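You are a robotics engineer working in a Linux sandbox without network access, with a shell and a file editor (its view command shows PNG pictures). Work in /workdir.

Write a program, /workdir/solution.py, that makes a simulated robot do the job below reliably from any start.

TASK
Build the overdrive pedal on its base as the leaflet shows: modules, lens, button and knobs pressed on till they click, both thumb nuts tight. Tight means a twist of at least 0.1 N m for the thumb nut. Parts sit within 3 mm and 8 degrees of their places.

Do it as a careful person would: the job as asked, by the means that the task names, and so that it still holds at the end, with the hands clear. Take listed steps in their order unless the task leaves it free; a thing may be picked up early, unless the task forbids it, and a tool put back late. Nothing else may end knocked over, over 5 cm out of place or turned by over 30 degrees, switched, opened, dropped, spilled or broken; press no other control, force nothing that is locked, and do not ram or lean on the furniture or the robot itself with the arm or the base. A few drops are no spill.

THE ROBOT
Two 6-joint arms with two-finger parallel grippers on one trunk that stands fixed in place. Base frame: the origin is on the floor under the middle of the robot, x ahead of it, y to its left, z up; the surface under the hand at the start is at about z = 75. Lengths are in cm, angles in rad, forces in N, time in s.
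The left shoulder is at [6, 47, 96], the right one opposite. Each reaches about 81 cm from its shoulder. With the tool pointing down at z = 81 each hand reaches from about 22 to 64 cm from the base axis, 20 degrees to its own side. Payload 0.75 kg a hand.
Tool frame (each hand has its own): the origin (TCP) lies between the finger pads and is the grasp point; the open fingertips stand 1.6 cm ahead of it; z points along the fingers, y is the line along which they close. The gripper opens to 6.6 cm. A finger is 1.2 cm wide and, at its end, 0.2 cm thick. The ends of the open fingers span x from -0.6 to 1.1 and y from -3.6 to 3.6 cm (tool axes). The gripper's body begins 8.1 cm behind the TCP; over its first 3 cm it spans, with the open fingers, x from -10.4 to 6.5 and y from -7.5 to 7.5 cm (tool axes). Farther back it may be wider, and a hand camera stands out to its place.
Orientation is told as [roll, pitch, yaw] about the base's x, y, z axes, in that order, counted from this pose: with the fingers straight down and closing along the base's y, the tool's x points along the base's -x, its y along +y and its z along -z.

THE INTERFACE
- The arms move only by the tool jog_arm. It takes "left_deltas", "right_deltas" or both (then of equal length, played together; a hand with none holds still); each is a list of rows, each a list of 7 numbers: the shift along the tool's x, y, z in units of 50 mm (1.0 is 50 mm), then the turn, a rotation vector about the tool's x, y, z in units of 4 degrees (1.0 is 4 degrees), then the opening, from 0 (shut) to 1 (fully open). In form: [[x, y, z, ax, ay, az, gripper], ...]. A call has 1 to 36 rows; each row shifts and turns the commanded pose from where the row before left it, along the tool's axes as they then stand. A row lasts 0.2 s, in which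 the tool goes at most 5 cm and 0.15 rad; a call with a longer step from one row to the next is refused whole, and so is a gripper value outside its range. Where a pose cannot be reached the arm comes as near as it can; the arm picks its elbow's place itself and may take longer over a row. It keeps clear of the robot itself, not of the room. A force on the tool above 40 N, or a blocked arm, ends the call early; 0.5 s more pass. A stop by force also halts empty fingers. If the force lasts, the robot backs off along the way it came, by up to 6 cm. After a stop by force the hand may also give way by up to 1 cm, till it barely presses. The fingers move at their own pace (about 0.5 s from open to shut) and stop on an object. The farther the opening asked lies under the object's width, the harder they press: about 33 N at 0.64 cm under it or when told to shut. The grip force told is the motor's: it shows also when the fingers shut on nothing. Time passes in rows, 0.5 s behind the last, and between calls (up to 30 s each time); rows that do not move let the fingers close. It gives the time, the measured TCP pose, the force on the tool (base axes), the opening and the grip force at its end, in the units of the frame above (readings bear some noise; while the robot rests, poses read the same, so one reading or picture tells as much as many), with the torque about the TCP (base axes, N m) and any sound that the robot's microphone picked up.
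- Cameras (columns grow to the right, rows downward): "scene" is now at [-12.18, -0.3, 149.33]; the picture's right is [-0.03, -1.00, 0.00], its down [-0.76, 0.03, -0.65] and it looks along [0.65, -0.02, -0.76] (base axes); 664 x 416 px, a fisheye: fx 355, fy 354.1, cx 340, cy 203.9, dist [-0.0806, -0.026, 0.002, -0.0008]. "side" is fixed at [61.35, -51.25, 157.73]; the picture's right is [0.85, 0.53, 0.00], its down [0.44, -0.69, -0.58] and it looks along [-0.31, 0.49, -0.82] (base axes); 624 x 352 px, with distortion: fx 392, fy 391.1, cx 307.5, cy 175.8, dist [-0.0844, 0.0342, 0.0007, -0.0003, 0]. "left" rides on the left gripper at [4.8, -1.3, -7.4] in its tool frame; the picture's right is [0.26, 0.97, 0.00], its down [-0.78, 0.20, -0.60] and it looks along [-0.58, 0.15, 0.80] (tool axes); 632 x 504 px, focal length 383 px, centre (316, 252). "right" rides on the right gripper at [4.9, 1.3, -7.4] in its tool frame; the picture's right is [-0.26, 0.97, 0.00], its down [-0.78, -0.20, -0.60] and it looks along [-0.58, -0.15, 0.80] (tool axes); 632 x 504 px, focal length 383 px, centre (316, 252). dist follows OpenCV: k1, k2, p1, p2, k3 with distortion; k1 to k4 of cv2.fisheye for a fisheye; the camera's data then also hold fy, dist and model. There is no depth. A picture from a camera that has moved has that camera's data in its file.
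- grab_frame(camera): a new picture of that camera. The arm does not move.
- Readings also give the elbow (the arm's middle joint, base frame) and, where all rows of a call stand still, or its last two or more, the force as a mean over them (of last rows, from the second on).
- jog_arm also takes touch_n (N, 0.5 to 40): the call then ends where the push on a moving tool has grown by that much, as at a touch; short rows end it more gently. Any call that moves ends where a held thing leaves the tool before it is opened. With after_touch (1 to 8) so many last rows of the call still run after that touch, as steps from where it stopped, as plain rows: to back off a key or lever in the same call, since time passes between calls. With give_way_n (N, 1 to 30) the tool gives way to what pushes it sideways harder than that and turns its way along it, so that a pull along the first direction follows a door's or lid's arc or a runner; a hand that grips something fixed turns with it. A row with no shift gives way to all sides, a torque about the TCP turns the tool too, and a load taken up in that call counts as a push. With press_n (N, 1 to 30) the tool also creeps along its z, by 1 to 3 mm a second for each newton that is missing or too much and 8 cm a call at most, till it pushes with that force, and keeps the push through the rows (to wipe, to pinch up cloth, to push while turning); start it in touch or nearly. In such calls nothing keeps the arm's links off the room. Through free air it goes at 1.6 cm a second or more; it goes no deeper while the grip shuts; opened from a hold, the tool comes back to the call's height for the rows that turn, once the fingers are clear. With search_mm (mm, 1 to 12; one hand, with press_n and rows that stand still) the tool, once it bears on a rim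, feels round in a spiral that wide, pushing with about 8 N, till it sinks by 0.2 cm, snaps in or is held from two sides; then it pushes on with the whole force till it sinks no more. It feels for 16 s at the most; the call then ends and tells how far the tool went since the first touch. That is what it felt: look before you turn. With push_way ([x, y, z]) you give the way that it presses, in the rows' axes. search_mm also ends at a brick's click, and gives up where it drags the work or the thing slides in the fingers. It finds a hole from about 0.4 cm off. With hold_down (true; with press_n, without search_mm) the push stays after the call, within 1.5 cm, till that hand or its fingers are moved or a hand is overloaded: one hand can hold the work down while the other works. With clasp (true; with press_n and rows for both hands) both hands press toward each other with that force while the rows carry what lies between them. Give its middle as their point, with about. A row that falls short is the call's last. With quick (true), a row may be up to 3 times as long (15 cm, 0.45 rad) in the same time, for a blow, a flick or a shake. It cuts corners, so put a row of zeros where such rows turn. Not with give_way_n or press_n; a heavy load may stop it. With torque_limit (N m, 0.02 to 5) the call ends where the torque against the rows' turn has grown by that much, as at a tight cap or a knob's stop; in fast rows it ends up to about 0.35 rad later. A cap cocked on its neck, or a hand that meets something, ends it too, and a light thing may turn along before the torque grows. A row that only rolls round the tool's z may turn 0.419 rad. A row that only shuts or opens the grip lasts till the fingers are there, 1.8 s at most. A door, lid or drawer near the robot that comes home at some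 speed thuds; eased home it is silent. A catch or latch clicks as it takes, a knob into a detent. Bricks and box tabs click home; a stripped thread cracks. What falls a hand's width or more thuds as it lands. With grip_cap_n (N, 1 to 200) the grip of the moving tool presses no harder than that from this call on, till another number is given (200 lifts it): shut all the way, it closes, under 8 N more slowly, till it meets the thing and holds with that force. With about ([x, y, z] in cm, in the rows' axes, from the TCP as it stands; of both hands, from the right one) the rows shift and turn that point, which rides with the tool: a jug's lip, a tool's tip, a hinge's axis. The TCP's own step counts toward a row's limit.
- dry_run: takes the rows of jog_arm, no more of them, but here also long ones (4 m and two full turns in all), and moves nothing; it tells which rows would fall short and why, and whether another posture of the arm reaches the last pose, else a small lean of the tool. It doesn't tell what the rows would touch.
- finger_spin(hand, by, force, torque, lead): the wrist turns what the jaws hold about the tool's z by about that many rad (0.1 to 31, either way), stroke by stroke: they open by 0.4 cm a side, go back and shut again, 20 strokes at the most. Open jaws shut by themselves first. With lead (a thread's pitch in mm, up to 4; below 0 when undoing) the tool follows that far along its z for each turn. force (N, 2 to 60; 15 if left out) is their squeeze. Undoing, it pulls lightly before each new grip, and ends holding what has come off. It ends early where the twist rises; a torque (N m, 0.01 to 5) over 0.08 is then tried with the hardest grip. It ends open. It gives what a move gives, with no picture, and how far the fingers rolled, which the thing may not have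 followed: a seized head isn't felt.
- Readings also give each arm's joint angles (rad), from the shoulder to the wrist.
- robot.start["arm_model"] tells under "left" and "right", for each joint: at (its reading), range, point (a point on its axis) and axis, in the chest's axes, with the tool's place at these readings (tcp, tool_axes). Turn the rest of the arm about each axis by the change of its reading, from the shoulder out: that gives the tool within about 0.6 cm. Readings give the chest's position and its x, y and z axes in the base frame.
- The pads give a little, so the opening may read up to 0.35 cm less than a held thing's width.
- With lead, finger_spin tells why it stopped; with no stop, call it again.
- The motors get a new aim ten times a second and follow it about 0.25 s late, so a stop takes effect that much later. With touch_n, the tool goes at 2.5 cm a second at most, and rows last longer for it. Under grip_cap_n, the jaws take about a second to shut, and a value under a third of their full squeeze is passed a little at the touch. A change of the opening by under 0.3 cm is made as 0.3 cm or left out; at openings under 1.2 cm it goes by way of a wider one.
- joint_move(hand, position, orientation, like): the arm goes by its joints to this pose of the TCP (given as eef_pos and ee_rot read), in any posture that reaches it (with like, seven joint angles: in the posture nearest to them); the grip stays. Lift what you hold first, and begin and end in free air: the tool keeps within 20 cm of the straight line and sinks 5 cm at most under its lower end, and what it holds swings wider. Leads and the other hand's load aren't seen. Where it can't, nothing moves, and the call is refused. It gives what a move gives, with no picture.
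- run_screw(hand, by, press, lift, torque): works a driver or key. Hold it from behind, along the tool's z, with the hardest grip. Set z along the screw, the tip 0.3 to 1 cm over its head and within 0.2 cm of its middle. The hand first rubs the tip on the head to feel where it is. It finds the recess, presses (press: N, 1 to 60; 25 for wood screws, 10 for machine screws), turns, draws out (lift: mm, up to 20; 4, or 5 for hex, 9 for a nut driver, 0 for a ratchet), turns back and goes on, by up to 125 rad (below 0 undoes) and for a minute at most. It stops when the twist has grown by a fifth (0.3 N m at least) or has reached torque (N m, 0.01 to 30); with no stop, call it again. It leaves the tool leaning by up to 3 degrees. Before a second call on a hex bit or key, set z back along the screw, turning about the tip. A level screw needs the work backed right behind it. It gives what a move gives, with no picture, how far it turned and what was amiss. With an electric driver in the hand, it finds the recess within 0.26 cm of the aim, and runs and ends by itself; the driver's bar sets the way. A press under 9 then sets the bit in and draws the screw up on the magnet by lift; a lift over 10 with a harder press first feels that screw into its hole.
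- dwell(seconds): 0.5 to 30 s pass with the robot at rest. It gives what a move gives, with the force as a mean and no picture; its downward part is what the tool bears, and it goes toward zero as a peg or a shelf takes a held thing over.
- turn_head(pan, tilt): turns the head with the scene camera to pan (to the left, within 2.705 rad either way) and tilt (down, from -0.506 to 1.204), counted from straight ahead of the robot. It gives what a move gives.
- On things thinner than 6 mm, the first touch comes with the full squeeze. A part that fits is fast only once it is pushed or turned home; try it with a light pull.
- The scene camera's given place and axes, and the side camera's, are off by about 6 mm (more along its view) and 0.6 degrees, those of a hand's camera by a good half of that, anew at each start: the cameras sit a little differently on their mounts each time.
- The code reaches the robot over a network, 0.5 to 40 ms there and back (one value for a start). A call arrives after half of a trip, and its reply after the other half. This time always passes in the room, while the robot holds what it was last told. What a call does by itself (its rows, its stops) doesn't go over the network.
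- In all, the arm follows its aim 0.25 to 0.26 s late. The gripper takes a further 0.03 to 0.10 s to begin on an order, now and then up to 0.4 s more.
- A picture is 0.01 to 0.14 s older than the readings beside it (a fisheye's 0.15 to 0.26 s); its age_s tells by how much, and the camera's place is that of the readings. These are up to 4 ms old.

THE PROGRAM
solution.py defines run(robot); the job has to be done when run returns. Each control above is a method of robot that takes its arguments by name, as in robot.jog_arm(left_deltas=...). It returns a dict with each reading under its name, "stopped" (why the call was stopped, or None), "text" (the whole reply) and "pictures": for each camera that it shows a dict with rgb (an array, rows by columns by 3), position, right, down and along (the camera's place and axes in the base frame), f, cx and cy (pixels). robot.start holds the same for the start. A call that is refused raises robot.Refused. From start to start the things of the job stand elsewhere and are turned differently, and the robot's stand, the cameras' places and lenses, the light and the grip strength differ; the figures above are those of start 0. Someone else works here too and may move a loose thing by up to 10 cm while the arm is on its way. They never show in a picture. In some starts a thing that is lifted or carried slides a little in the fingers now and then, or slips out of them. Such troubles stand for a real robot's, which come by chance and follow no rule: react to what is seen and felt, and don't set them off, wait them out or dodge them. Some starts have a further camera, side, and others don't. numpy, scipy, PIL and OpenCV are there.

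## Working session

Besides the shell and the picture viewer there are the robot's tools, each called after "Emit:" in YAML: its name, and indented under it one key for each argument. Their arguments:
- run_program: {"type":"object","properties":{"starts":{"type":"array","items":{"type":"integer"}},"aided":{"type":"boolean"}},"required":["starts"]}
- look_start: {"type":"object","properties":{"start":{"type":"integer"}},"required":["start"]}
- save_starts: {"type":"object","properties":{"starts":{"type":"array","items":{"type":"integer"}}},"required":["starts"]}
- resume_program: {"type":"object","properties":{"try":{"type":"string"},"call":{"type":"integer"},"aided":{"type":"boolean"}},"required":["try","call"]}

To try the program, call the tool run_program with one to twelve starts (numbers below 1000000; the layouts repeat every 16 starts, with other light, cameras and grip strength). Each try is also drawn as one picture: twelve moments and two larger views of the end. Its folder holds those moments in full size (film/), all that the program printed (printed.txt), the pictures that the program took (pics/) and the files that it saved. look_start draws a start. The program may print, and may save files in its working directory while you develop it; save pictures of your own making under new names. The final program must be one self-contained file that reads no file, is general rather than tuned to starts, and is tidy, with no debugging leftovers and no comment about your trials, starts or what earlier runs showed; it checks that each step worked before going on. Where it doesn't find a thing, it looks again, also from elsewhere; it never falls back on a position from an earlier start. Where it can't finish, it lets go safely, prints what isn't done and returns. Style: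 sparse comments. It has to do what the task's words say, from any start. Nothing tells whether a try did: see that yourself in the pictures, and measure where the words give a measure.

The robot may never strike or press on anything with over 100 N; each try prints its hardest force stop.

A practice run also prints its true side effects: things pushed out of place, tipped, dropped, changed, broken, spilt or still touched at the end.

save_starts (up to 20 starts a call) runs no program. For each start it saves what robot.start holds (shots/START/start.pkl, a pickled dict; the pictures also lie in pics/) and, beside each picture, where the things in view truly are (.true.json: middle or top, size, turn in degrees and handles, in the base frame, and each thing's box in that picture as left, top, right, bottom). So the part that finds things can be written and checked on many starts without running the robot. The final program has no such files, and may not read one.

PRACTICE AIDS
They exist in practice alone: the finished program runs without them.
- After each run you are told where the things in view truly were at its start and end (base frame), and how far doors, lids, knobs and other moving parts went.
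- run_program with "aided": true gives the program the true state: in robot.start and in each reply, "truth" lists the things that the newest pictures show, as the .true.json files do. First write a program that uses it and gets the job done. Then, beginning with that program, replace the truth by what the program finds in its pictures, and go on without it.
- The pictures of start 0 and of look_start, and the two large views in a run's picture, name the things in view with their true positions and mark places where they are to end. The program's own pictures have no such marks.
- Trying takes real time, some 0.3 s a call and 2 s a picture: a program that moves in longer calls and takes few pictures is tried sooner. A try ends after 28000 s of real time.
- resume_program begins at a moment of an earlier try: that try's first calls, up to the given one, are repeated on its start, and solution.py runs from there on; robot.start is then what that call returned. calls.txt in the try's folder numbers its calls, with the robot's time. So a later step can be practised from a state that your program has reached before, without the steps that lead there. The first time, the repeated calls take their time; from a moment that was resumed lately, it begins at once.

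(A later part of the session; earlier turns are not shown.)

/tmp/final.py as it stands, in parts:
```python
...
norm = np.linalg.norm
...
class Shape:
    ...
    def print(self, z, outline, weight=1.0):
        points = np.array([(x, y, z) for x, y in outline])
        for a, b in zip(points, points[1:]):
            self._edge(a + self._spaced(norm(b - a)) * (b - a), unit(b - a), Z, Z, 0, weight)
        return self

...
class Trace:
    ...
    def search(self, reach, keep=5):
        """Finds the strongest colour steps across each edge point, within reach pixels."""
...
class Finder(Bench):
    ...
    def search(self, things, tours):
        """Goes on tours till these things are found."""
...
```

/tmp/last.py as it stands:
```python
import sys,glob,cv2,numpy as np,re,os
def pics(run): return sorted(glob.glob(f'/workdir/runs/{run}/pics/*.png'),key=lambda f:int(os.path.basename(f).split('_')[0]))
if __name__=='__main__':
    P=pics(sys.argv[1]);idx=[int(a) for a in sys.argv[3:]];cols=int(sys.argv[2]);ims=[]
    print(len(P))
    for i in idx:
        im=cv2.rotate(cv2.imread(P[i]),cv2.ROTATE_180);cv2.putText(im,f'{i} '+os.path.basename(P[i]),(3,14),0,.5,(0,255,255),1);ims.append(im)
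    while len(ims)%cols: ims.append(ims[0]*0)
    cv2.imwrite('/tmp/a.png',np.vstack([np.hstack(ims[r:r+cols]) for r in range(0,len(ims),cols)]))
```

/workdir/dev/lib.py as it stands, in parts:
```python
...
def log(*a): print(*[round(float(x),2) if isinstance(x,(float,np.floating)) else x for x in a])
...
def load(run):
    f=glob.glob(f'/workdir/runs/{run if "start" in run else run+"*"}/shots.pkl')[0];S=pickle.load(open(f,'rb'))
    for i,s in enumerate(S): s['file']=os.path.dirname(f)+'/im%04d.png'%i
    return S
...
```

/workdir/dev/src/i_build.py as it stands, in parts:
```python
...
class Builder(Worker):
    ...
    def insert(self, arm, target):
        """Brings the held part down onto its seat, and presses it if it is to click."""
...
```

View /tmp/a.png

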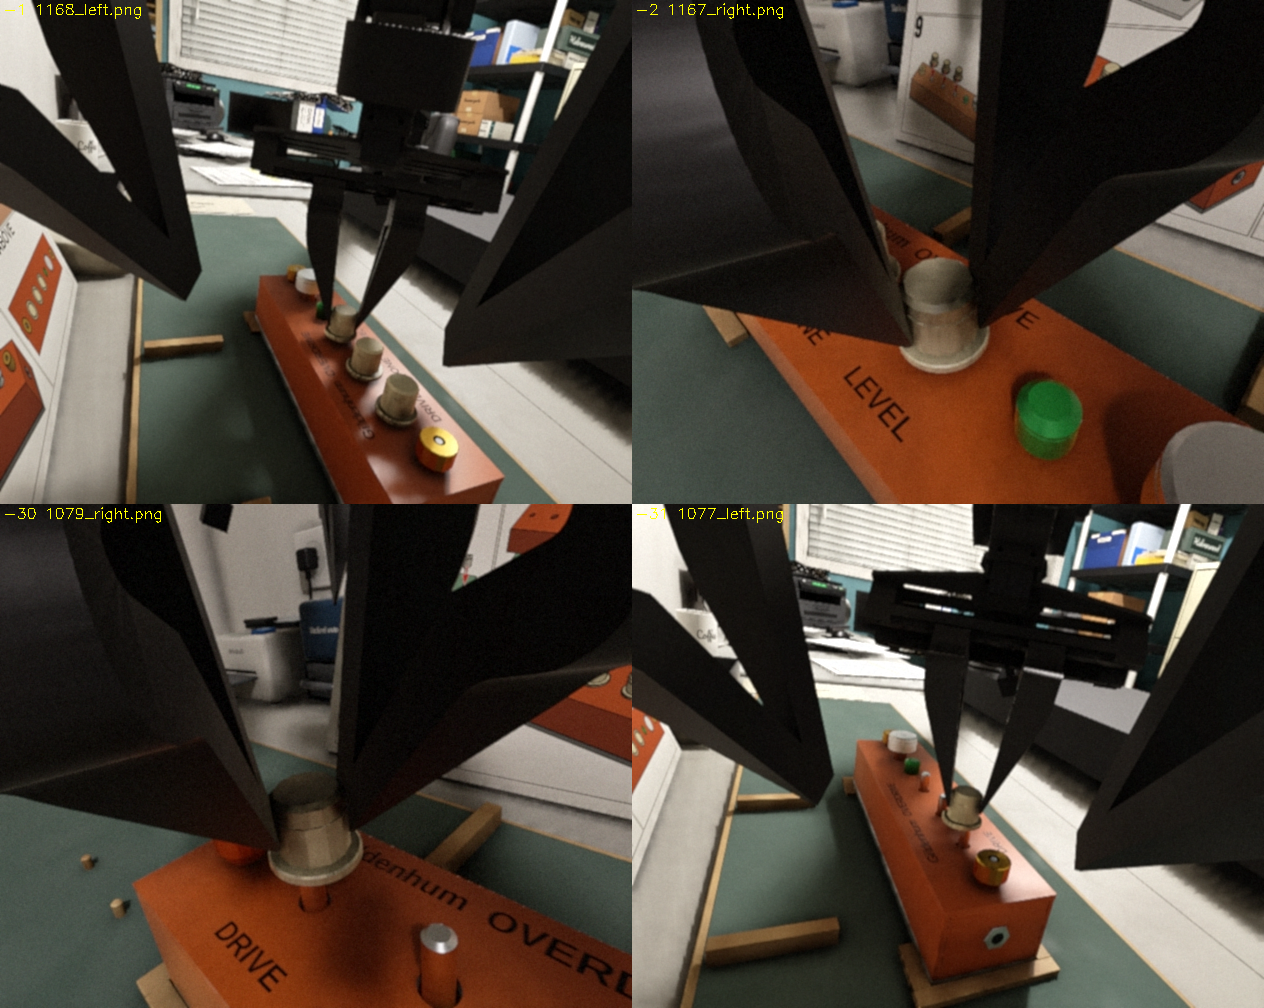

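```bash
cd /workdir/dev; cat > /tmp/t1.py <<'E'
from lib import *
import re
for d in sorted(glob.glob('/workdir/runs/04[0-8]_*')):
    run=os.path.basename(d)
    if run[:3] in('044','045','047') or not os.path.exists(d+'/shots.pkl'): continue
    S=load(run);cks={}
    for l in open(d+'/log.txt'):
        if m:=re.search(r'p(\d+)\] CHECKPOINT (\d+)',l): cks[int(m.group(2))]=int(m.group(1))
    if 4 not in cks: continue
    names=set()
    b0=[t for s in S[:30] for t in s['truth'] or [] if 'circuit' in t['name']][0]['centre'];nom=np.array([round((b0[0]-2)/5)*5+2-9.3,round(b0[1]/5)*5])
    tr=[]
    for i,s in enumerate(S):
        if i>=cks[4]:
            c=[t['centre'] for t in s['truth'] or [] if 'circuit' in t['name']]
            if c: tr.append((i,np.array(c[0][:2])-nom))
    if not tr: continue
    e=tr[-1][1];mx=max(norm(x) for _,x in tr)
    if mx>0.13:
        seq=[];last=None
        for i,x in tr:
            if last is None or norm(x-last)>0.05: seq.append((max(k for k in cks if cks[k]<=i),(np.round(x*10)).astype(int).tolist()));last=x
        seq=list({k:v for k,v in seq}.items())
        print(run,np.round(e,2),seq[:10])
print(b0)
E
PYTHONPATH=.:$PYTHONPATH python /tmp/t1.py
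```

```text
040_start20 [ 0.  -0.1] [(4, [-1, 1]), (5, [0, 0]), (6, [-1, -1]), (11, [-1, -1]), (13, [0, -1])]
040_start25 [0. 0.] [(4, [0, 1]), (5, [0, 0]), (6, [0, 0]), (7, [1, -1]), (8, [1, 0]), (11, [0, 0]), (12, [0, 0]), (14, [1, 0]), (15, [0, 0])]
040_start26 [ 0.  -0.1] [(4, [0, 1]), (5, [-1, 1]), (6, [-1, -1]), (8, [0, 0]), (12, [-1, -1]), (13, [0, -1])]
040_start33 [0. 0.] [(4, [0, 1]), (5, [0, 0]), (6, [0, 0]), (12, [-1, 1]), (13, [0, 0])]
040_start34 [0. 0.] [(4, [0, 0]), (5, [0, 1]), (6, [0, -1]), (7, [-1, -1]), (11, [-1, 0]), (12, [-1, -1]), (13, [0, -1]), (15, [0, 0])]
040_start35 [ 0.  -0.1] [(4, [-1, 1]), (5, [0, 1]), (6, [0, 0]), (10, [0, -1]), (11, [-1, 0]), (13, [-1, -1]), (15, [0, -1])]
040_start38 [-0.1  0.2] [(4, [0, 1]), (5, [0, 1]), (6, [0, 1]), (7, [-1, 1]), (12, [-1, 2]), (13, [-1, 2])]
040_start44 [-0.1  0.1] [(4, [0, 1]), (7, [0, 0]), (8, [0, 1]), (11, [0, 0]), (12, [0, 1]), (14, [-1, 1])]
040_start45 [0. 0.] [(4, [0, 1]), (5, [0, 1]), (6, [-1, 1]), (9, [0, 1]), (11, [-1, 0]), (12, [-1, 1]), (13, [0, 0])]
040_start46 [0. 0.] [(4, [0, 1]), (5, [0, 1]), (6, [0, 0]), (8, [0, 1]), (11, [0, 0])]
041_start48 [ 0.  -0.1] [(4, [-1, 1]), (5, [0, 1]), (6, [0, 0]), (7, [0, 1]), (8, [0, 1]), (11, [-1, 1]), (12, [-1, 0]), (14, [-1, 0]), (15, [0, 0]), (16, [0, -1])]
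041_start49 [0. 0.] [(4, [0, 0]), (5, [0, 0]), (6, [0, -1]), (10, [0, -1]), (11, [0, 0]), (12, [-1, 0]), (14, [0, 1]), (15, [0, 0])]
041_start52 [ 0.  -0.1] [(4, [0, 0]), (5, [0, 0]), (6, [0, 0]), (7, [0, -1]), (8, [-1, 0]), (12, [-1, -1]), (14, [0, -1])]
041_start53 [ 0.  -0.1] [(4, [-1, 1]), (6, [0, 0]), (7, [0, -1]), (8, [0, 0]), (11, [0, 1]), (12, [0, 0]), (13, [0, -1]), (15, [0, -1]), (16, [0, -1])]
041_start54 [-0.1  0. ] [(4, [0, 1]), (5, [-1, 1]), (6, [0, 0]), (7, [0, 1]), (8, [0, 1]), (11, [0, 0]), (12, [0, 1]), (13, [-1, 1]), (14, [-1, 1]), (15, [0, 1])]
041_start55 [0. 0.] [(4, [0, 1]), (5, [-1, 1]), (6, [0, 1]), (7, [0, 0]), (10, [1, 0]), (11, [0, 1]), (15, [1, 0]), (16, [0, 0])]
041_start56 [0. 0.] [(4, [0, 0]), (5, [0, 1]), (6, [-1, -1]), (7, [0, 0]), (9, [0, 1]), (10, [0, 0]), (11, [0, 0])]
041_start58 [-0.1  0. ] [(4, [0, 0]), (6, [0, -1]), (7, [0, 0]), (8, [0, 1]), (10, [0, 1]), (11, [0, 0]), (12, [-1, -1]), (13, [-1, 0]), (14, [0, 0]), (15, [-1, 0])]
041_start59 [ 0.  -0.1] [(4, [0, 1]), (5, [-1, 1]), (6, [0, 0]), (7, [0, 1]), (8, [0, 0]), (11, [-1, 0]), (12, [-1, -1]), (13, [0, -1])]
041_start60 [-0.1 -0.1] [(4, [0, 1]), (6, [-1, 1]), (7, [0, 1]), (11, [-1, 0]), (12, [-1, 0]), (14, [-1, 0]), (16, [-1, -1])]
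041_start61 [-0.1  0.1] [(4, [0, 1]), (5, [-1, 1]), (6, [-1, 1]), (11, [0, 1]), (12, [0, 1]), (14, [-1, 1])]
041_start63 [-0.1  0. ] [(4, [0, 1]), (5, [0, 1]), (7, [0, 0]), (9, [0, 1]), (11, [-1, 1]), (13, [-1, 0]), (14, [-1, 0]), (15, [0, 0]), (16, [-1, 0])]
042_start53 [0. 0.] [(4, [0, 1]), (5, [0, 0]), (6, [0, -1]), (7, [0, 0]), (11, [0, 1]), (12, [0, 0])]
042_start55 [-0.1  0.1] [(4, [0, 1]), (5, [0, 1]), (6, [0, 1]), (11, [0, 0]), (12, [-1, 1]), (14, [0, 0]), (15, [0, 0]), (16, [-1, 1])]
042_start66 [0. 0.] [(4, [0, 0]), (5, [0, 1]), (6, [-1, -1]), (8, [0, -1]), (9, [-1, 0]), (15, [0, 0])]
042_start67 [ 0.  -0.1] [(4, [-1, 1]), (5, [0, 1]), (6, [0, -1]), (7, [0, 0]), (11, [-1, 0]), (12, [-1, -1]), (14, [0, -1])]
042_start68 [ 0.  -0.1] [(4, [0, 1]), (5, [-1, 1]), (6, [-1, -1]), (8, [-1, -1]), (9, [-1, 0]), (11, [0, 0]), (12, [-1, 0]), (13, [0, -1]), (15, [0, -1]), (16, [0, -1])]
042_start70 [0.  0.1] [(4, [0, 1]), (5, [0, 0]), (6, [-1, 1]), (7, [0, 1]), (8, [0, 1]), (11, [0, 0]), (12, [1, 2]), (13, [0, 1]), (14, [0, 1])]
042_start71 [-0.1  0. ] [(4, [0, 1]), (5, [0, 1]), (6, [0, 1]), (7, [0, 1]), (11, [-1, 0]), (12, [-1, 0]), (15, [-1, 0])]
042_start73 [0.  0.1] [(4, [0, 1]), (5, [0, 1]), (6, [0, 1]), (7, [-1, 1]), (8, [-1, 1]), (10, [0, 1]), (11, [0, 0]), (12, [-1, 1]), (13, [0, 1]), (15, [0, 0])]
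042_start76 [0.  0.1] [(4, [0, 1]), (5, [0, 1]), (6, [0, 0]), (15, [-1, 1]), (16, [0, 1])]
042_start77 [ 0.  -0.1] [(4, [1, 1]), (5, [0, 1]), (6, [0, 1]), (7, [0, 0]), (8, [0, 1]), (9, [0, 1]), (10, [-1, 1]), (11, [-1, 0]), (12, [0, -1])]
042_start78 [0. 0.] [(4, [0, 0]), (5, [-1, 1]), (6, [0, 0]), (8, [0, 1]), (12, [-1, 0]), (13, [0, 0]), (14, [0, 1]), (16, [0, 0])]
042_start79 [-0.1  0.1] [(4, [-1, 1]), (5, [0, 1]), (7, [0, 0]), (8, [0, 1]), (11, [0, 0]), (12, [0, 0]), (13, [-1, 0]), (14, [-1, 0]), (15, [0, 0]), (16, [-1, 1])]
043_start73 [-0.1 -0.1] [(4, [0, 1]), (5, [0, 1]), (6, [0, 0]), (11, [-1, -1]), (12, [-1, -1]), (13, [0, 0]), (14, [0, -1]), (16, [-1, -1])]
043_start80 [ 0.  -0.1] [(4, [0, 1]), (11, [0, 0]), (12, [0, 0]), (13, [0, 0]), (16, [0, -1])]
043_start81 [-6.2  8.6] [(4, [0, 1]), (5, [0, 1]), (6, [-62, 86])]
043_start82 [0. 0.] [(4, [0, 1]), (5, [0, 1]), (6, [-1, -1]), (9, [-1, 0]), (10, [-1, 0]), (11, [-1, 0]), (14, [0, 0]), (15, [-1, 0]), (16, [0, 0])]
043_start84 [-0.1  0. ] [(4, [0, 1]), (5, [0, 1]), (6, [0, -1]), (8, [-1, -1]), (9, [-1, 0]), (10, [-1, 0]), (11, [0, 0]), (12, [0, 0]), (16, [-1, 0])]
043_start85 [ 0.  -0.1] [(4, [0, 1]), (5, [-1, 1]), (6, [0, 0]), (8, [0, 1]), (10, [0, 0]), (11, [0, 0]), (12, [0, -1]), (15, [0, 0]), (16, [0, -1])]
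043_start86 [0.  0.1] [(4, [0, 1]), (5, [0, 1]), (6, [-1, 1]), (11, [0, 0]), (12, [-1, 1]), (13, [0, 1])]
043_start87 [-0.1  0.1] [(4, [0, 1]), (5, [0, 1]), (6, [-1, 1]), (12, [-1, 0]), (13, [-1, 1]), (14, [-1, 0]), (15, [-1, 0]), (16, [-1, 1])]
043_start88 [2.8 7.6] [(4, [0, 1]), (6, [28, 76])]
046_start113 [-0.1  0. ] [(4, [0, 1]), (5, [0, 1]), (6, [0, 0]), (8, [-1, 1]), (10, [-1, 0]), (11, [0, 0]), (12, [-1, 0])]
046_start115 [0. 0.] [(4, [0, 1]), (5, [-1, 1]), (6, [0, 0]), (8, [0, 1]), (11, [0, 0]), (12, [-1, 0]), (13, [0, 0])]
046_start116 [0.  0.1] [(4, [-1, 1]), (5, [0, 1]), (6, [0, -1]), (7, [0, -1]), (8, [-1, 1]), (10, [-1, 0]), (11, [-1, 0]), (12, [-1, -1]), (14, [0, -1]), (15, [0, 0])]
046_start118 [0. 0.] [(4, [-1, 1]), (6, [-1, 1]), (11, [-1, 0]), (12, [0, 1]), (13, [-1, 1]), (14, [-1, 1]), (15, [0, 0])]
046_start119 [-0.1  0. ] [(4, [0, 1]), (5, [0, 1]), (6, [-1, 1]), (11, [0, 1]), (15, [0, 0]), (16, [-1, 0])]
046_start120 [0. 0.] [(4, [0, 0]), (5, [0, 1]), (6, [0, -1]), (7, [0, 0]), (8, [0, 1]), (10, [0, 0]), (11, [0, 0]), (12, [-1, 0]), (13, [0, 0]), (14, [-1, 0])]
046_start121 [-0.1  0. ] [(4, [0, 1]), (5, [-1, 1]), (6, [0, 1]), (7, [0, 0]), (11, [0, -1]), (12, [-1, 0]), (13, [0, 0]), (14, [0, -1]), (16, [-1, 0])]
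046_start122 [0. 0.] [(4, [-1, 1]), (5, [-1, 1]), (6, [0, 0]), (8, [0, 1]), (10, [0, 0]), (11, [0, 1]), (12, [-1, 0]), (14, [0, 0]), (15, [-1, 0]), (16, [0, 0])]
048_start125 [ 0.  -0.1] [(4, [-1, 1]), (5, [0, 1]), (6, [-1, 1]), (8, [-1, 1]), (11, [0, 1]), (12, [0, -1]), (14, [0, -1])]
048_start126 [0. 0.] [(4, [0, 0]), (5, [-1, 1]), (6, [0, -1]), (7, [0, 0]), (8, [0, 1]), (11, [0, 0]), (12, [-1, 0]), (13, [0, 0])]
048_start127 [0.  0.1] [(4, [0, 1]), (5, [-1, 1]), (6, [0, 1]), (7, [0, 0]), (8, [0, 1]), (10, [0, 1]), (11, [-1, 0]), (12, [0, 0]), (13, [0, 1]), (14, [-1, 1])]
048_start128 [0. 0.] [(4, [0, 1]), (5, [-1, 1]), (6, [0, 0]), (8, [0, 1]), (11, [-1, 0]), (12, [0, 0])]
048_start129 [0. 0.] [(4, [0, 1]), (6, [-1, -1]), (7, [0, 0]), (8, [0, 1]), (9, [0, 1]), (11, [-1, 0]), (13, [0, 0])]
048_start130 [-0.1 -0.1] [(4, [0, 1]), (5, [0, 1]), (6, [0, 0]), (7, [0, -1]), (9, [-1, 0]), (10, [-1, -1]), (11, [0, 0]), (12, [-1, -1])]
048_start131 [0.1 0.1] [(4, [-1, 1]), (6, [0, 0]), (8, [0, 1]), (10, [1, 2]), (11, [0, 1]), (12, [1, 2]), (13, [1, 1])]
048_start132 [0. 0.] [(4, [0, 1]), (5, [0, 1]), (6, [-1, -1]), (8, [0, 1]), (11, [0, 0]), (15, [0, 0])]
048_start133 [0.  0.1] [(4, [-1, 1]), (5, [0, 1]), (6, [-1, -1]), (7, [0, 0]), (9, [0, 1]), (10, [0, 0]), (12, [0, 1]), (13, [0, 0]), (16, [0, 1])]
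048_start134 [0. 0.] [(4, [0, 0]), (5, [0, 1]), (6, [0, 1]), (7, [0, 0]), (8, [0, 1]), (11, [0, 0]), (12, [0, 0]), (16, [0, 0])]
048_start135 [-0.1  0.1] [(4, [-1, 1]), (5, [0, 1]), (6, [-1, 1]), (11, [-1, 0]), (13, [-1, 1])]
048_start136 [0. 0.] [(4, [0, 1]), (5, [0, 1]), (6, [0, 0]), (11, [0, 1]), (12, [-1, 0]), (14, [0, 0])]
[52.0, 0.0, 78.8]
```

```bash
cd /workdir; cat > /tmp/ends.py <<'E'
import sys,glob,cv2,numpy as np,os
sys.path.insert(0,'/tmp')
from last import pics
ims=[]
for d in sorted(glob.glob(f'/workdir/runs/{sys.argv[1]}_*')):
    f=sorted(glob.glob(d+'/film/*.png'))[-1];im=cv2.imread(f)
    hsv=cv2.cvtColor(im,cv2.COLOR_BGR2HSV);m=((hsv[...,0]<14)&(hsv[...,0]>3)&(hsv[...,1]>170)&(hsv[...,2]>70)).astype(np.uint8)
    n,l,st,c=cv2.connectedComponentsWithStats(cv2.morphologyEx(m,cv2.MORPH_CLOSE,np.ones((5,5))));k=1+st[1:,4].argmax();x,y=c[k].astype(int)
    a=cv2.resize(cv2.copyMakeBorder(im,60,60,60,60,0)[y+60-32:y+60+24,x+60-52:x+60+52],None,fx=4,fy=4,interpolation=cv2.INTER_CUBIC)
    cv2.putText(a,d[-3:],(3,16),0,.6,(0,255,255),2);ims.append(a)
while len(ims)%3: ims.append(ims[0]*0)
cv2.imwrite('/tmp/a.png',np.vstack([np.hstack(ims[r:r+3]) for r in range(0,len(ims),3)]))
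E
python /tmp/ends.py 049
```

```text
(no output)
```

View /tmp/a.png

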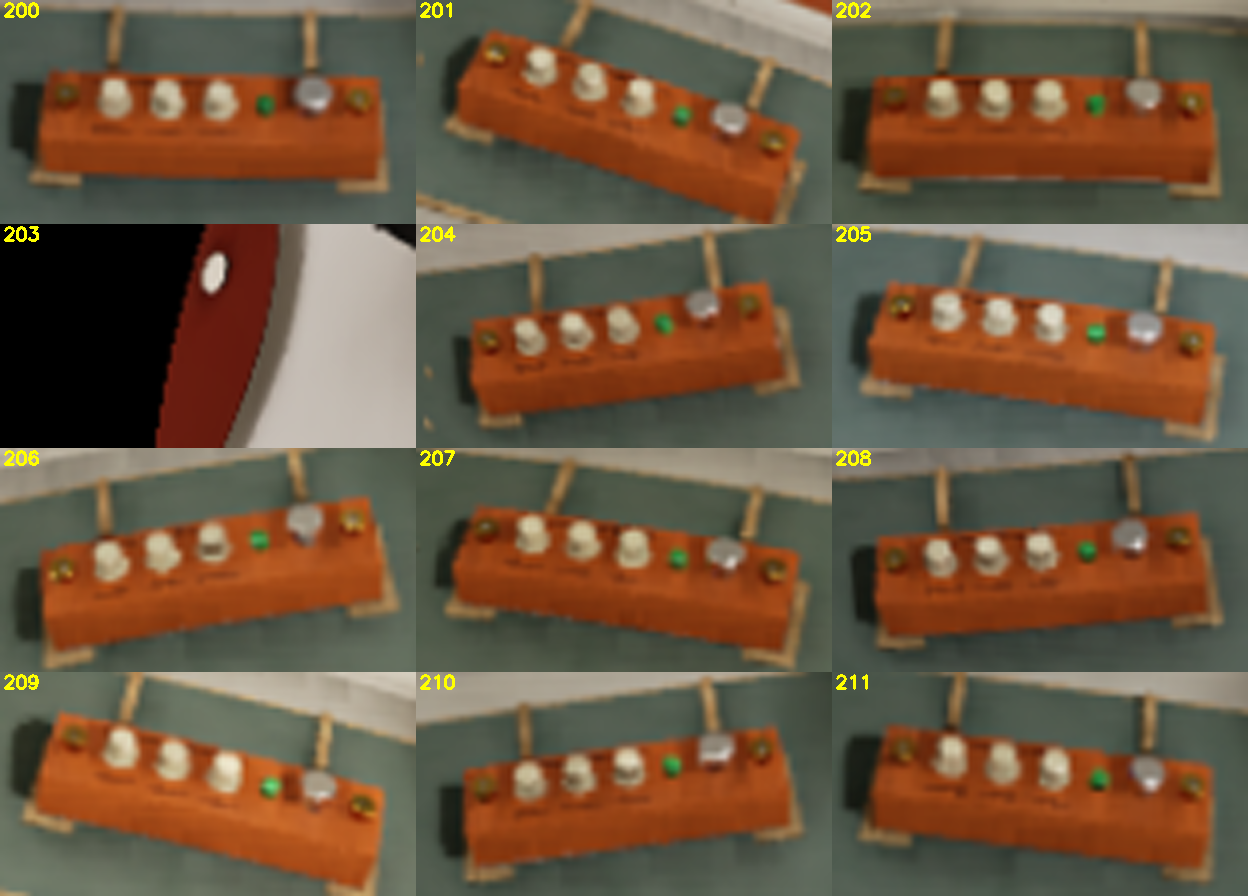

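```bash
cd /workdir; cmp solution.py dev/final_049.py && echo same; wc -l solution.py; ls; cat /tmp/ends.py; ls -d */*049* */049* 049* 2>/dev/null | head -20
```

```text
same
2313 solution.py
__pycache__
dev
pics
runs
shots
solution.py
start0
t1.py
import sys,glob,cv2,numpy as np,os
sys.path.insert(0,'/tmp')
from last import pics
ims=[]
for d in sorted(glob.glob(f'/workdir/runs/{sys.argv[1]}_*')):
    f=sorted(glob.glob(d+'/film/*.png'))[-1];im=cv2.imread(f)
    hsv=cv2.cvtColor(im,cv2.COLOR_BGR2HSV);m=((hsv[...,0]<14)&(hsv[...,0]>3)&(hsv[...,1]>170)&(hsv[...,2]>70)).astype(np.uint8)
    n,l,st,c=cv2.connectedComponentsWithStats(cv2.morphologyEx(m,cv2.MORPH_CLOSE,np.ones((5,5))));k=1+st[1:,4].argmax();x,y=c[k].astype(int)
    a=cv2.resize(cv2.copyMakeBorder(im,60,60,60,60,0)[y+60-32:y+60+24,x+60-52:x+60+52],None,fx=4,fy=4,interpolation=cv2.INTER_CUBIC)
    cv2.putText(a,d[-3:],(3,16),0,.6,(0,255,255),2);ims.append(a)
while len(ims)%3: ims.append(ims[0]*0)
cv2.imwrite('/tmp/a.png',np.vstack([np.hstack(ims[r:r+3]) for r in range(0,len(ims),3)]))
dev/final_049.py
runs/049_start200
runs/049_start200
runs/049_start201
runs/049_start201
runs/049_start202
runs/049_start202
runs/049_start203
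runs/049_start203
runs/049_start204
runs/049_start204
runs/049_start205
runs/049_start205
runs/049_start206
runs/049_start206
runs/049_start207
runs/049_start207
runs/049_start208
runs/049_start208
runs/049_start209
```

```bash
cd /workdir; cat dev/S; cat dev/L
```

```text
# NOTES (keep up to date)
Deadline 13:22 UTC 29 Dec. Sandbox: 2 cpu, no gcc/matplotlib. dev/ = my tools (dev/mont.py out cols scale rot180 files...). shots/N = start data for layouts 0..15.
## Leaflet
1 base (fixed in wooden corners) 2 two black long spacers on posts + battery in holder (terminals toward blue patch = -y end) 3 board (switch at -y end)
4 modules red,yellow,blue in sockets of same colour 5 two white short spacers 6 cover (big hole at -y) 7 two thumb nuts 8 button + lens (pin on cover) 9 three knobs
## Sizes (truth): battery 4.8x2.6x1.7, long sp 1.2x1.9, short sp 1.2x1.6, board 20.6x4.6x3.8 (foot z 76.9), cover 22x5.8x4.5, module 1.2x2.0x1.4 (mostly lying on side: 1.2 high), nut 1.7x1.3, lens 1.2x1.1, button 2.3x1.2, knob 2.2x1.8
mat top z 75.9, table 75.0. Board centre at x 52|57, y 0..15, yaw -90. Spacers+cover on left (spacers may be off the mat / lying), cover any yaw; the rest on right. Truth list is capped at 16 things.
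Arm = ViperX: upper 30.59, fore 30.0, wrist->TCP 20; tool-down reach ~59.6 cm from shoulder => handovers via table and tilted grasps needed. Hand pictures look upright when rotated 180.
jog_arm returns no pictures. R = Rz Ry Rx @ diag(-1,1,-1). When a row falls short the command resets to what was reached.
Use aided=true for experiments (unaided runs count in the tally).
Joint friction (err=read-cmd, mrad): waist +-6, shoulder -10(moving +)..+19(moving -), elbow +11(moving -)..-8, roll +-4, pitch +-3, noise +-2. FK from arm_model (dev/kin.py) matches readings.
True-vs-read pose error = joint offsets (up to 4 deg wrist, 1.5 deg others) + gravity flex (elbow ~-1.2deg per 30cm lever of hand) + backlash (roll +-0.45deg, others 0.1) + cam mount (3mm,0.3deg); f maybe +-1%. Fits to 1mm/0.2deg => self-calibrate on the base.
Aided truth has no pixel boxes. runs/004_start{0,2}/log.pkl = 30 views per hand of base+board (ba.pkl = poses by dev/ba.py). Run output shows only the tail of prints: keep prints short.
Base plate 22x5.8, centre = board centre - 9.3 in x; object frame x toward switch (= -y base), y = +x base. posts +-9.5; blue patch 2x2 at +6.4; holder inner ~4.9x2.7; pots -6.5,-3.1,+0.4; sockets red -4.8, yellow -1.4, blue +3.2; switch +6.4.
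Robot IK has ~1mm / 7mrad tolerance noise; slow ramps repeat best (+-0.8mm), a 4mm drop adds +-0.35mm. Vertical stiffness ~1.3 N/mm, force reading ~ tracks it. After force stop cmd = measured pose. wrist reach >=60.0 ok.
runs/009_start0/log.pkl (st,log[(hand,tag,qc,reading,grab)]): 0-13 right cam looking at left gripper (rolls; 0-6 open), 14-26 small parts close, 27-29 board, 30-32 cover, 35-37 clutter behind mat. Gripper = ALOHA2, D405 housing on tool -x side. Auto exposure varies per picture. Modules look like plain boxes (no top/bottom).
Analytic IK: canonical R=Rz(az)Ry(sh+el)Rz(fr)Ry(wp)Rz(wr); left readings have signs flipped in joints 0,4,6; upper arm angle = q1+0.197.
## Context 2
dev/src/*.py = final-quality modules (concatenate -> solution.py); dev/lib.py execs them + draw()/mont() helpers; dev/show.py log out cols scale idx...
Finger inner faces recede ~4.5 deg toward the root: a held part >=1.2 wide is still visible through the slit from the own camera. Idle hand can act as "watcher" (board, cover).
## Context 8
036: 19,24,28 ok; 20 (spacer against mat edge), 22 (route margin), 23 (bad first anchor) fixed. New lazy-DP planner (first_move), table stages, run()/persist() written. dev/off.py (ck(run,n) offline), dev/t_lay.py seed jitter layouts.. (kinematic dry run), dev/t_acq.py.
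037 (aided, 10 parallel ok, 270 MB each): 22,23,27,29,30,31,37 built; 20 (cover: bench dragged, clutter pushed), 25 (no grip blue module), 26 (short spacer, base lifted) failed.
038: rows seem quantised (0.1 mm, 0.01 deg) -> drift of aim belief in slow moves
## Context 9
039 confirmed: rows are rounded to 0.1 mm / 0.01 deg -> Arm.play rounds with error feedback (was the drift behind start26 and noisy pecks). Added way_out (clutter), shoulder spare, trunk check on read pose, best-of-two gauge/locate. Backup dev/src_ctx8.
040 (aided: 20 25 26 33 34 35 38 44 45 46): all 10 built, no side effects. Used start numbers also: 33-35,38,44-46
## Context 10
040's "missing" cases = the mover (one event in ~half of the starts) and two slips in 25. Backup dev/src_ctx9. dev/final.py strips log lines / "# dev" lines -> solution.py
041 (aided: 48 49 52-56 58-61 63): all 12 built, no side effects; one 40 N stop (53, short spacer grip)
After 041: take() corrects sideways above the part's top before going down (finger had tipped the cover in 55), Arm.bears stops settle/lag wind-up on contact, put_back() last resort, lines wrapped to 120.
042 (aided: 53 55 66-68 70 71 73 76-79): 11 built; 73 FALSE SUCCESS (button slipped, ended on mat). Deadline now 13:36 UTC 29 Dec
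## Context 11
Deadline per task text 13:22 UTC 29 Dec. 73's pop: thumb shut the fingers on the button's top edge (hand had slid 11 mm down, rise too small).
043 (aided 73, 80-90): 10 built; 81, 88 wrecked by my forced dev inspection of modules (anchor failed, false alarm) -> inspect only top parts and only after a pop. Knob skirt caught by deep grips -> rims. dev/x7.py = tail that injects drops (dev/go.sh 17 "" "" dev/x7.py).
## Context 12
044 (injected drops, 91-102): board falls onto posts or onto its edge (leans 120 deg on shafts); 96 = REAL failure: finger dragged short spacer up the post on release, it hung on the ledge. Backup dev/src_ctx11 (before this context's edits). Real slips ~0.75 % per lift.
045 (aided 103-112, LAST=4, dev/x8.py drops the board at random points). Used starts now <=112
## Context 13
046 = aided 113-124 full, dev/x9.py (board dropped where start%3==0)
046: 113 115 116 119 121 122 ok, 120 ok after injected drop; 114 117 123 injected board drop not recovered; REAL: 118 knob not found, 124 right fingers not made out (fit_mount). Used starts <=124
047: self-collision guard holds wrist >=5 cm off the platform silently -> aim belief drift in 122. Added wrist check + resync
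- ctx12: wide search (Finder.seeds) added; layouts plan with wrist rule; next: aided regression 048 (125-136), then finals (>=200)
- ctx12: 048 aided 12/12; added relock in locate; final_049 = first final, unaided 200-211 (run 049)
#!/bin/bash
# S run : one line per step
for d in /workdir/runs/$1*; do echo == $(basename $d); awk '/ move /{m=m" "substr($0,match($0,/(left|right) (final|stage)/),1) substr($0,match($0,/(final|stage)/),1)} /PECK|TUCK/{p++} /REGAUGE/{r++} /stroke/{k++} /lower (0.16|0.28|-0.06|0.1 )/{e++} /TROUBLE/{t=t" |"substr($0,index($0,"TROUBLE")+8,36)} /heard/&&!/snap/{t=t" H:"substr($0,index($0,"heard")+7,12)} /verify/{if($5<0.7||$6>2)v=v" v"$5"/"$6} /CHECKPOINT/{printf "%s:%s p%d%s%s%s%s%s%s; ", $5,m,p,(r?" reg"r:""),(e?" ease"e:""),(k?" str"k:""),v,t,""; p=0;r=0;k=0;e=0;m="";t="";v=""} END{print "\n  END",$1,m,t}' $d/log.txt; done
#!/bin/bash
# L [run] : show log of the newest run
d=$(ls -d /workdir/runs/${1:-*}* | tail -1); echo $d; grep -v "glance\|rival\|found\| peg " $d/log.txt | cut -c1-${W:-230} | sed 's/  */ /g; s/np.float64//g'
```

```bash
cd /workdir; ls runs/049_start203 runs/049_start203/film | head -50; for s in 202 204 208 209 210; do echo == $s; cat runs/049_start$s/printed.txt; done
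```

```text
runs/049_start203:
calls.txt
film
film.png
pics
printed.txt
solution.py

runs/049_start203/film:
00_0s.png
01_49s.png
02_88s.png
03_137s.png
04_221s.png
05_311s.png
06_481s.png
07_661s.png
08_861s.png
09_1011s.png
10_1184s.png
11_1381s.png
== 202
Trying again, as the red module did not click.
Trying again, as the blue module did not click.
Trying again, as the cover went missing.
Trying again, as the knob went missing.
The pedal is built.
== 204
Trying again, as the long spacer went missing.
The pedal is built.
== 208
Trying again, as the long spacer went missing.
Trying again, as the long spacer went missing.
Trying again, as the red module did not click.
Trying again, as the blue module went missing.
Trying again, as the short spacer went missing.
The pedal is built.
== 209
Trying again, as the blue module did not click.
Trying again, as no free way for the right arm.
The pedal is built.
== 210
Trying again, as the long spacer went missing.
Trying again, as the red module did not click.
Trying again, as the yellow module did not click.
The pedal is built.
```

View /workdir/runs/049_start203/film.png

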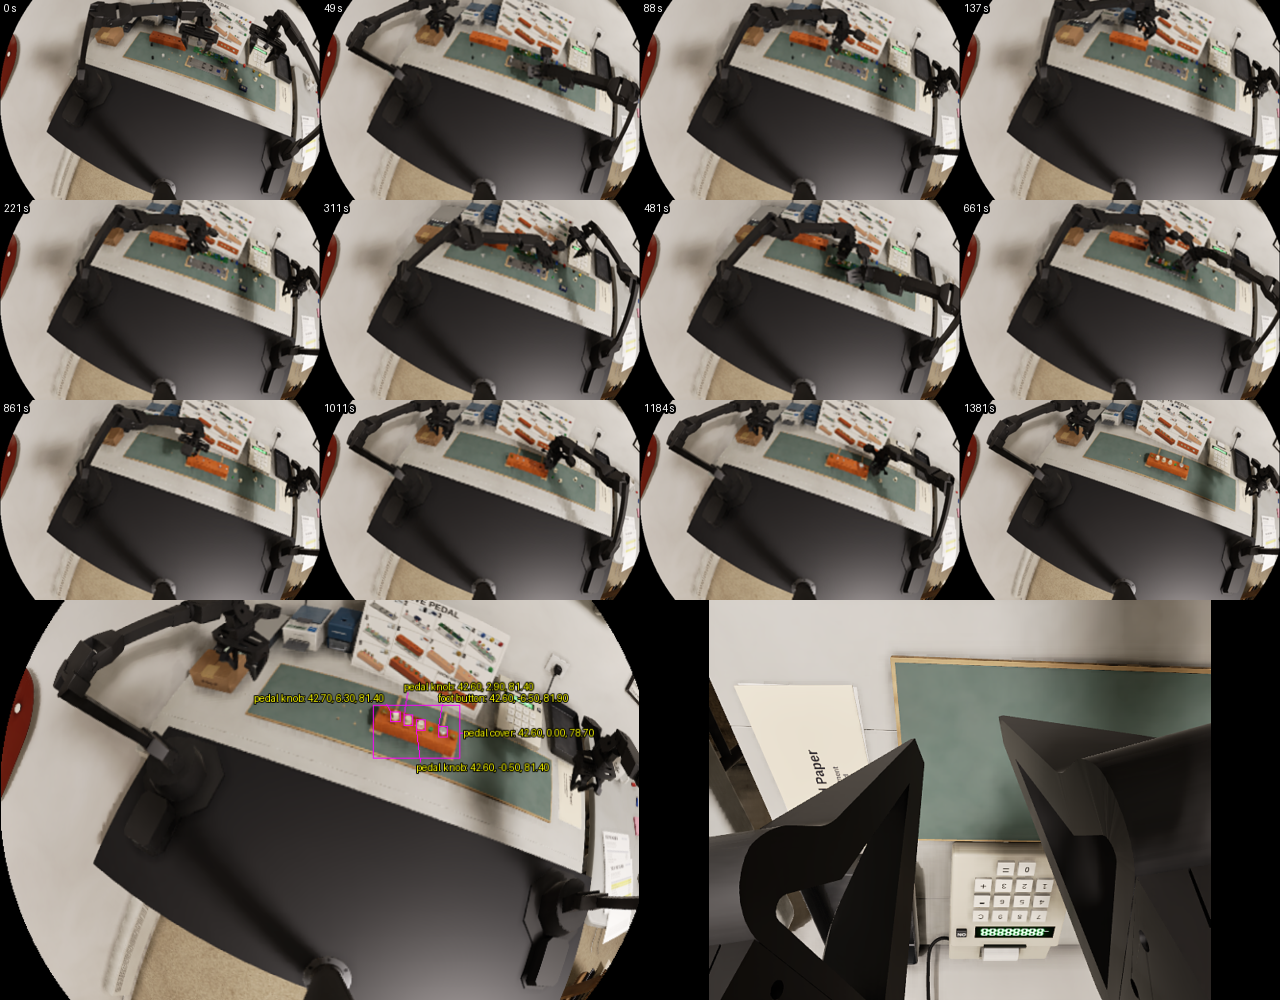

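View /workdir/runs/049_start208/film.png

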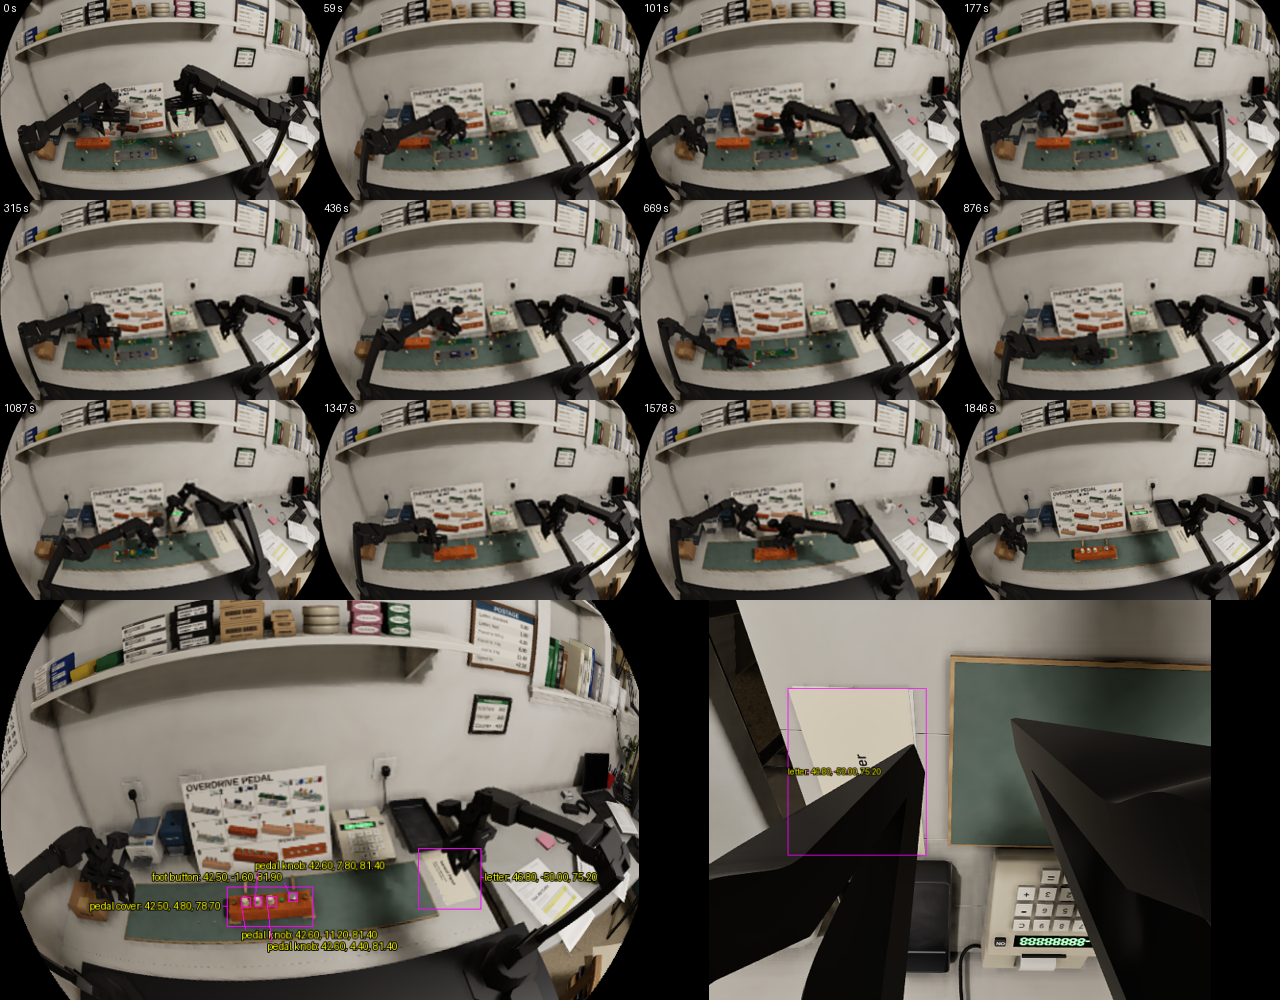

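```bash
cd /workdir/runs/049_start208; wc -l calls.txt; head -5 calls.txt | cut -c1-250; grep -n -i "stop\|heard\|press" calls.txt | cut -c1-200 | head -60; ls pics | wc -l; ls pics | head -5
```

```text
1116 calls.txt
1 2.8 s jog_arm
2 4.4 s jog_arm
3 4.4 s grab_frame
4 9.8 s jog_arm
5 13.1 s jog_arm
732
000_left.json
000_left.png
000_right.json
000_right.png
000_scene.json
```

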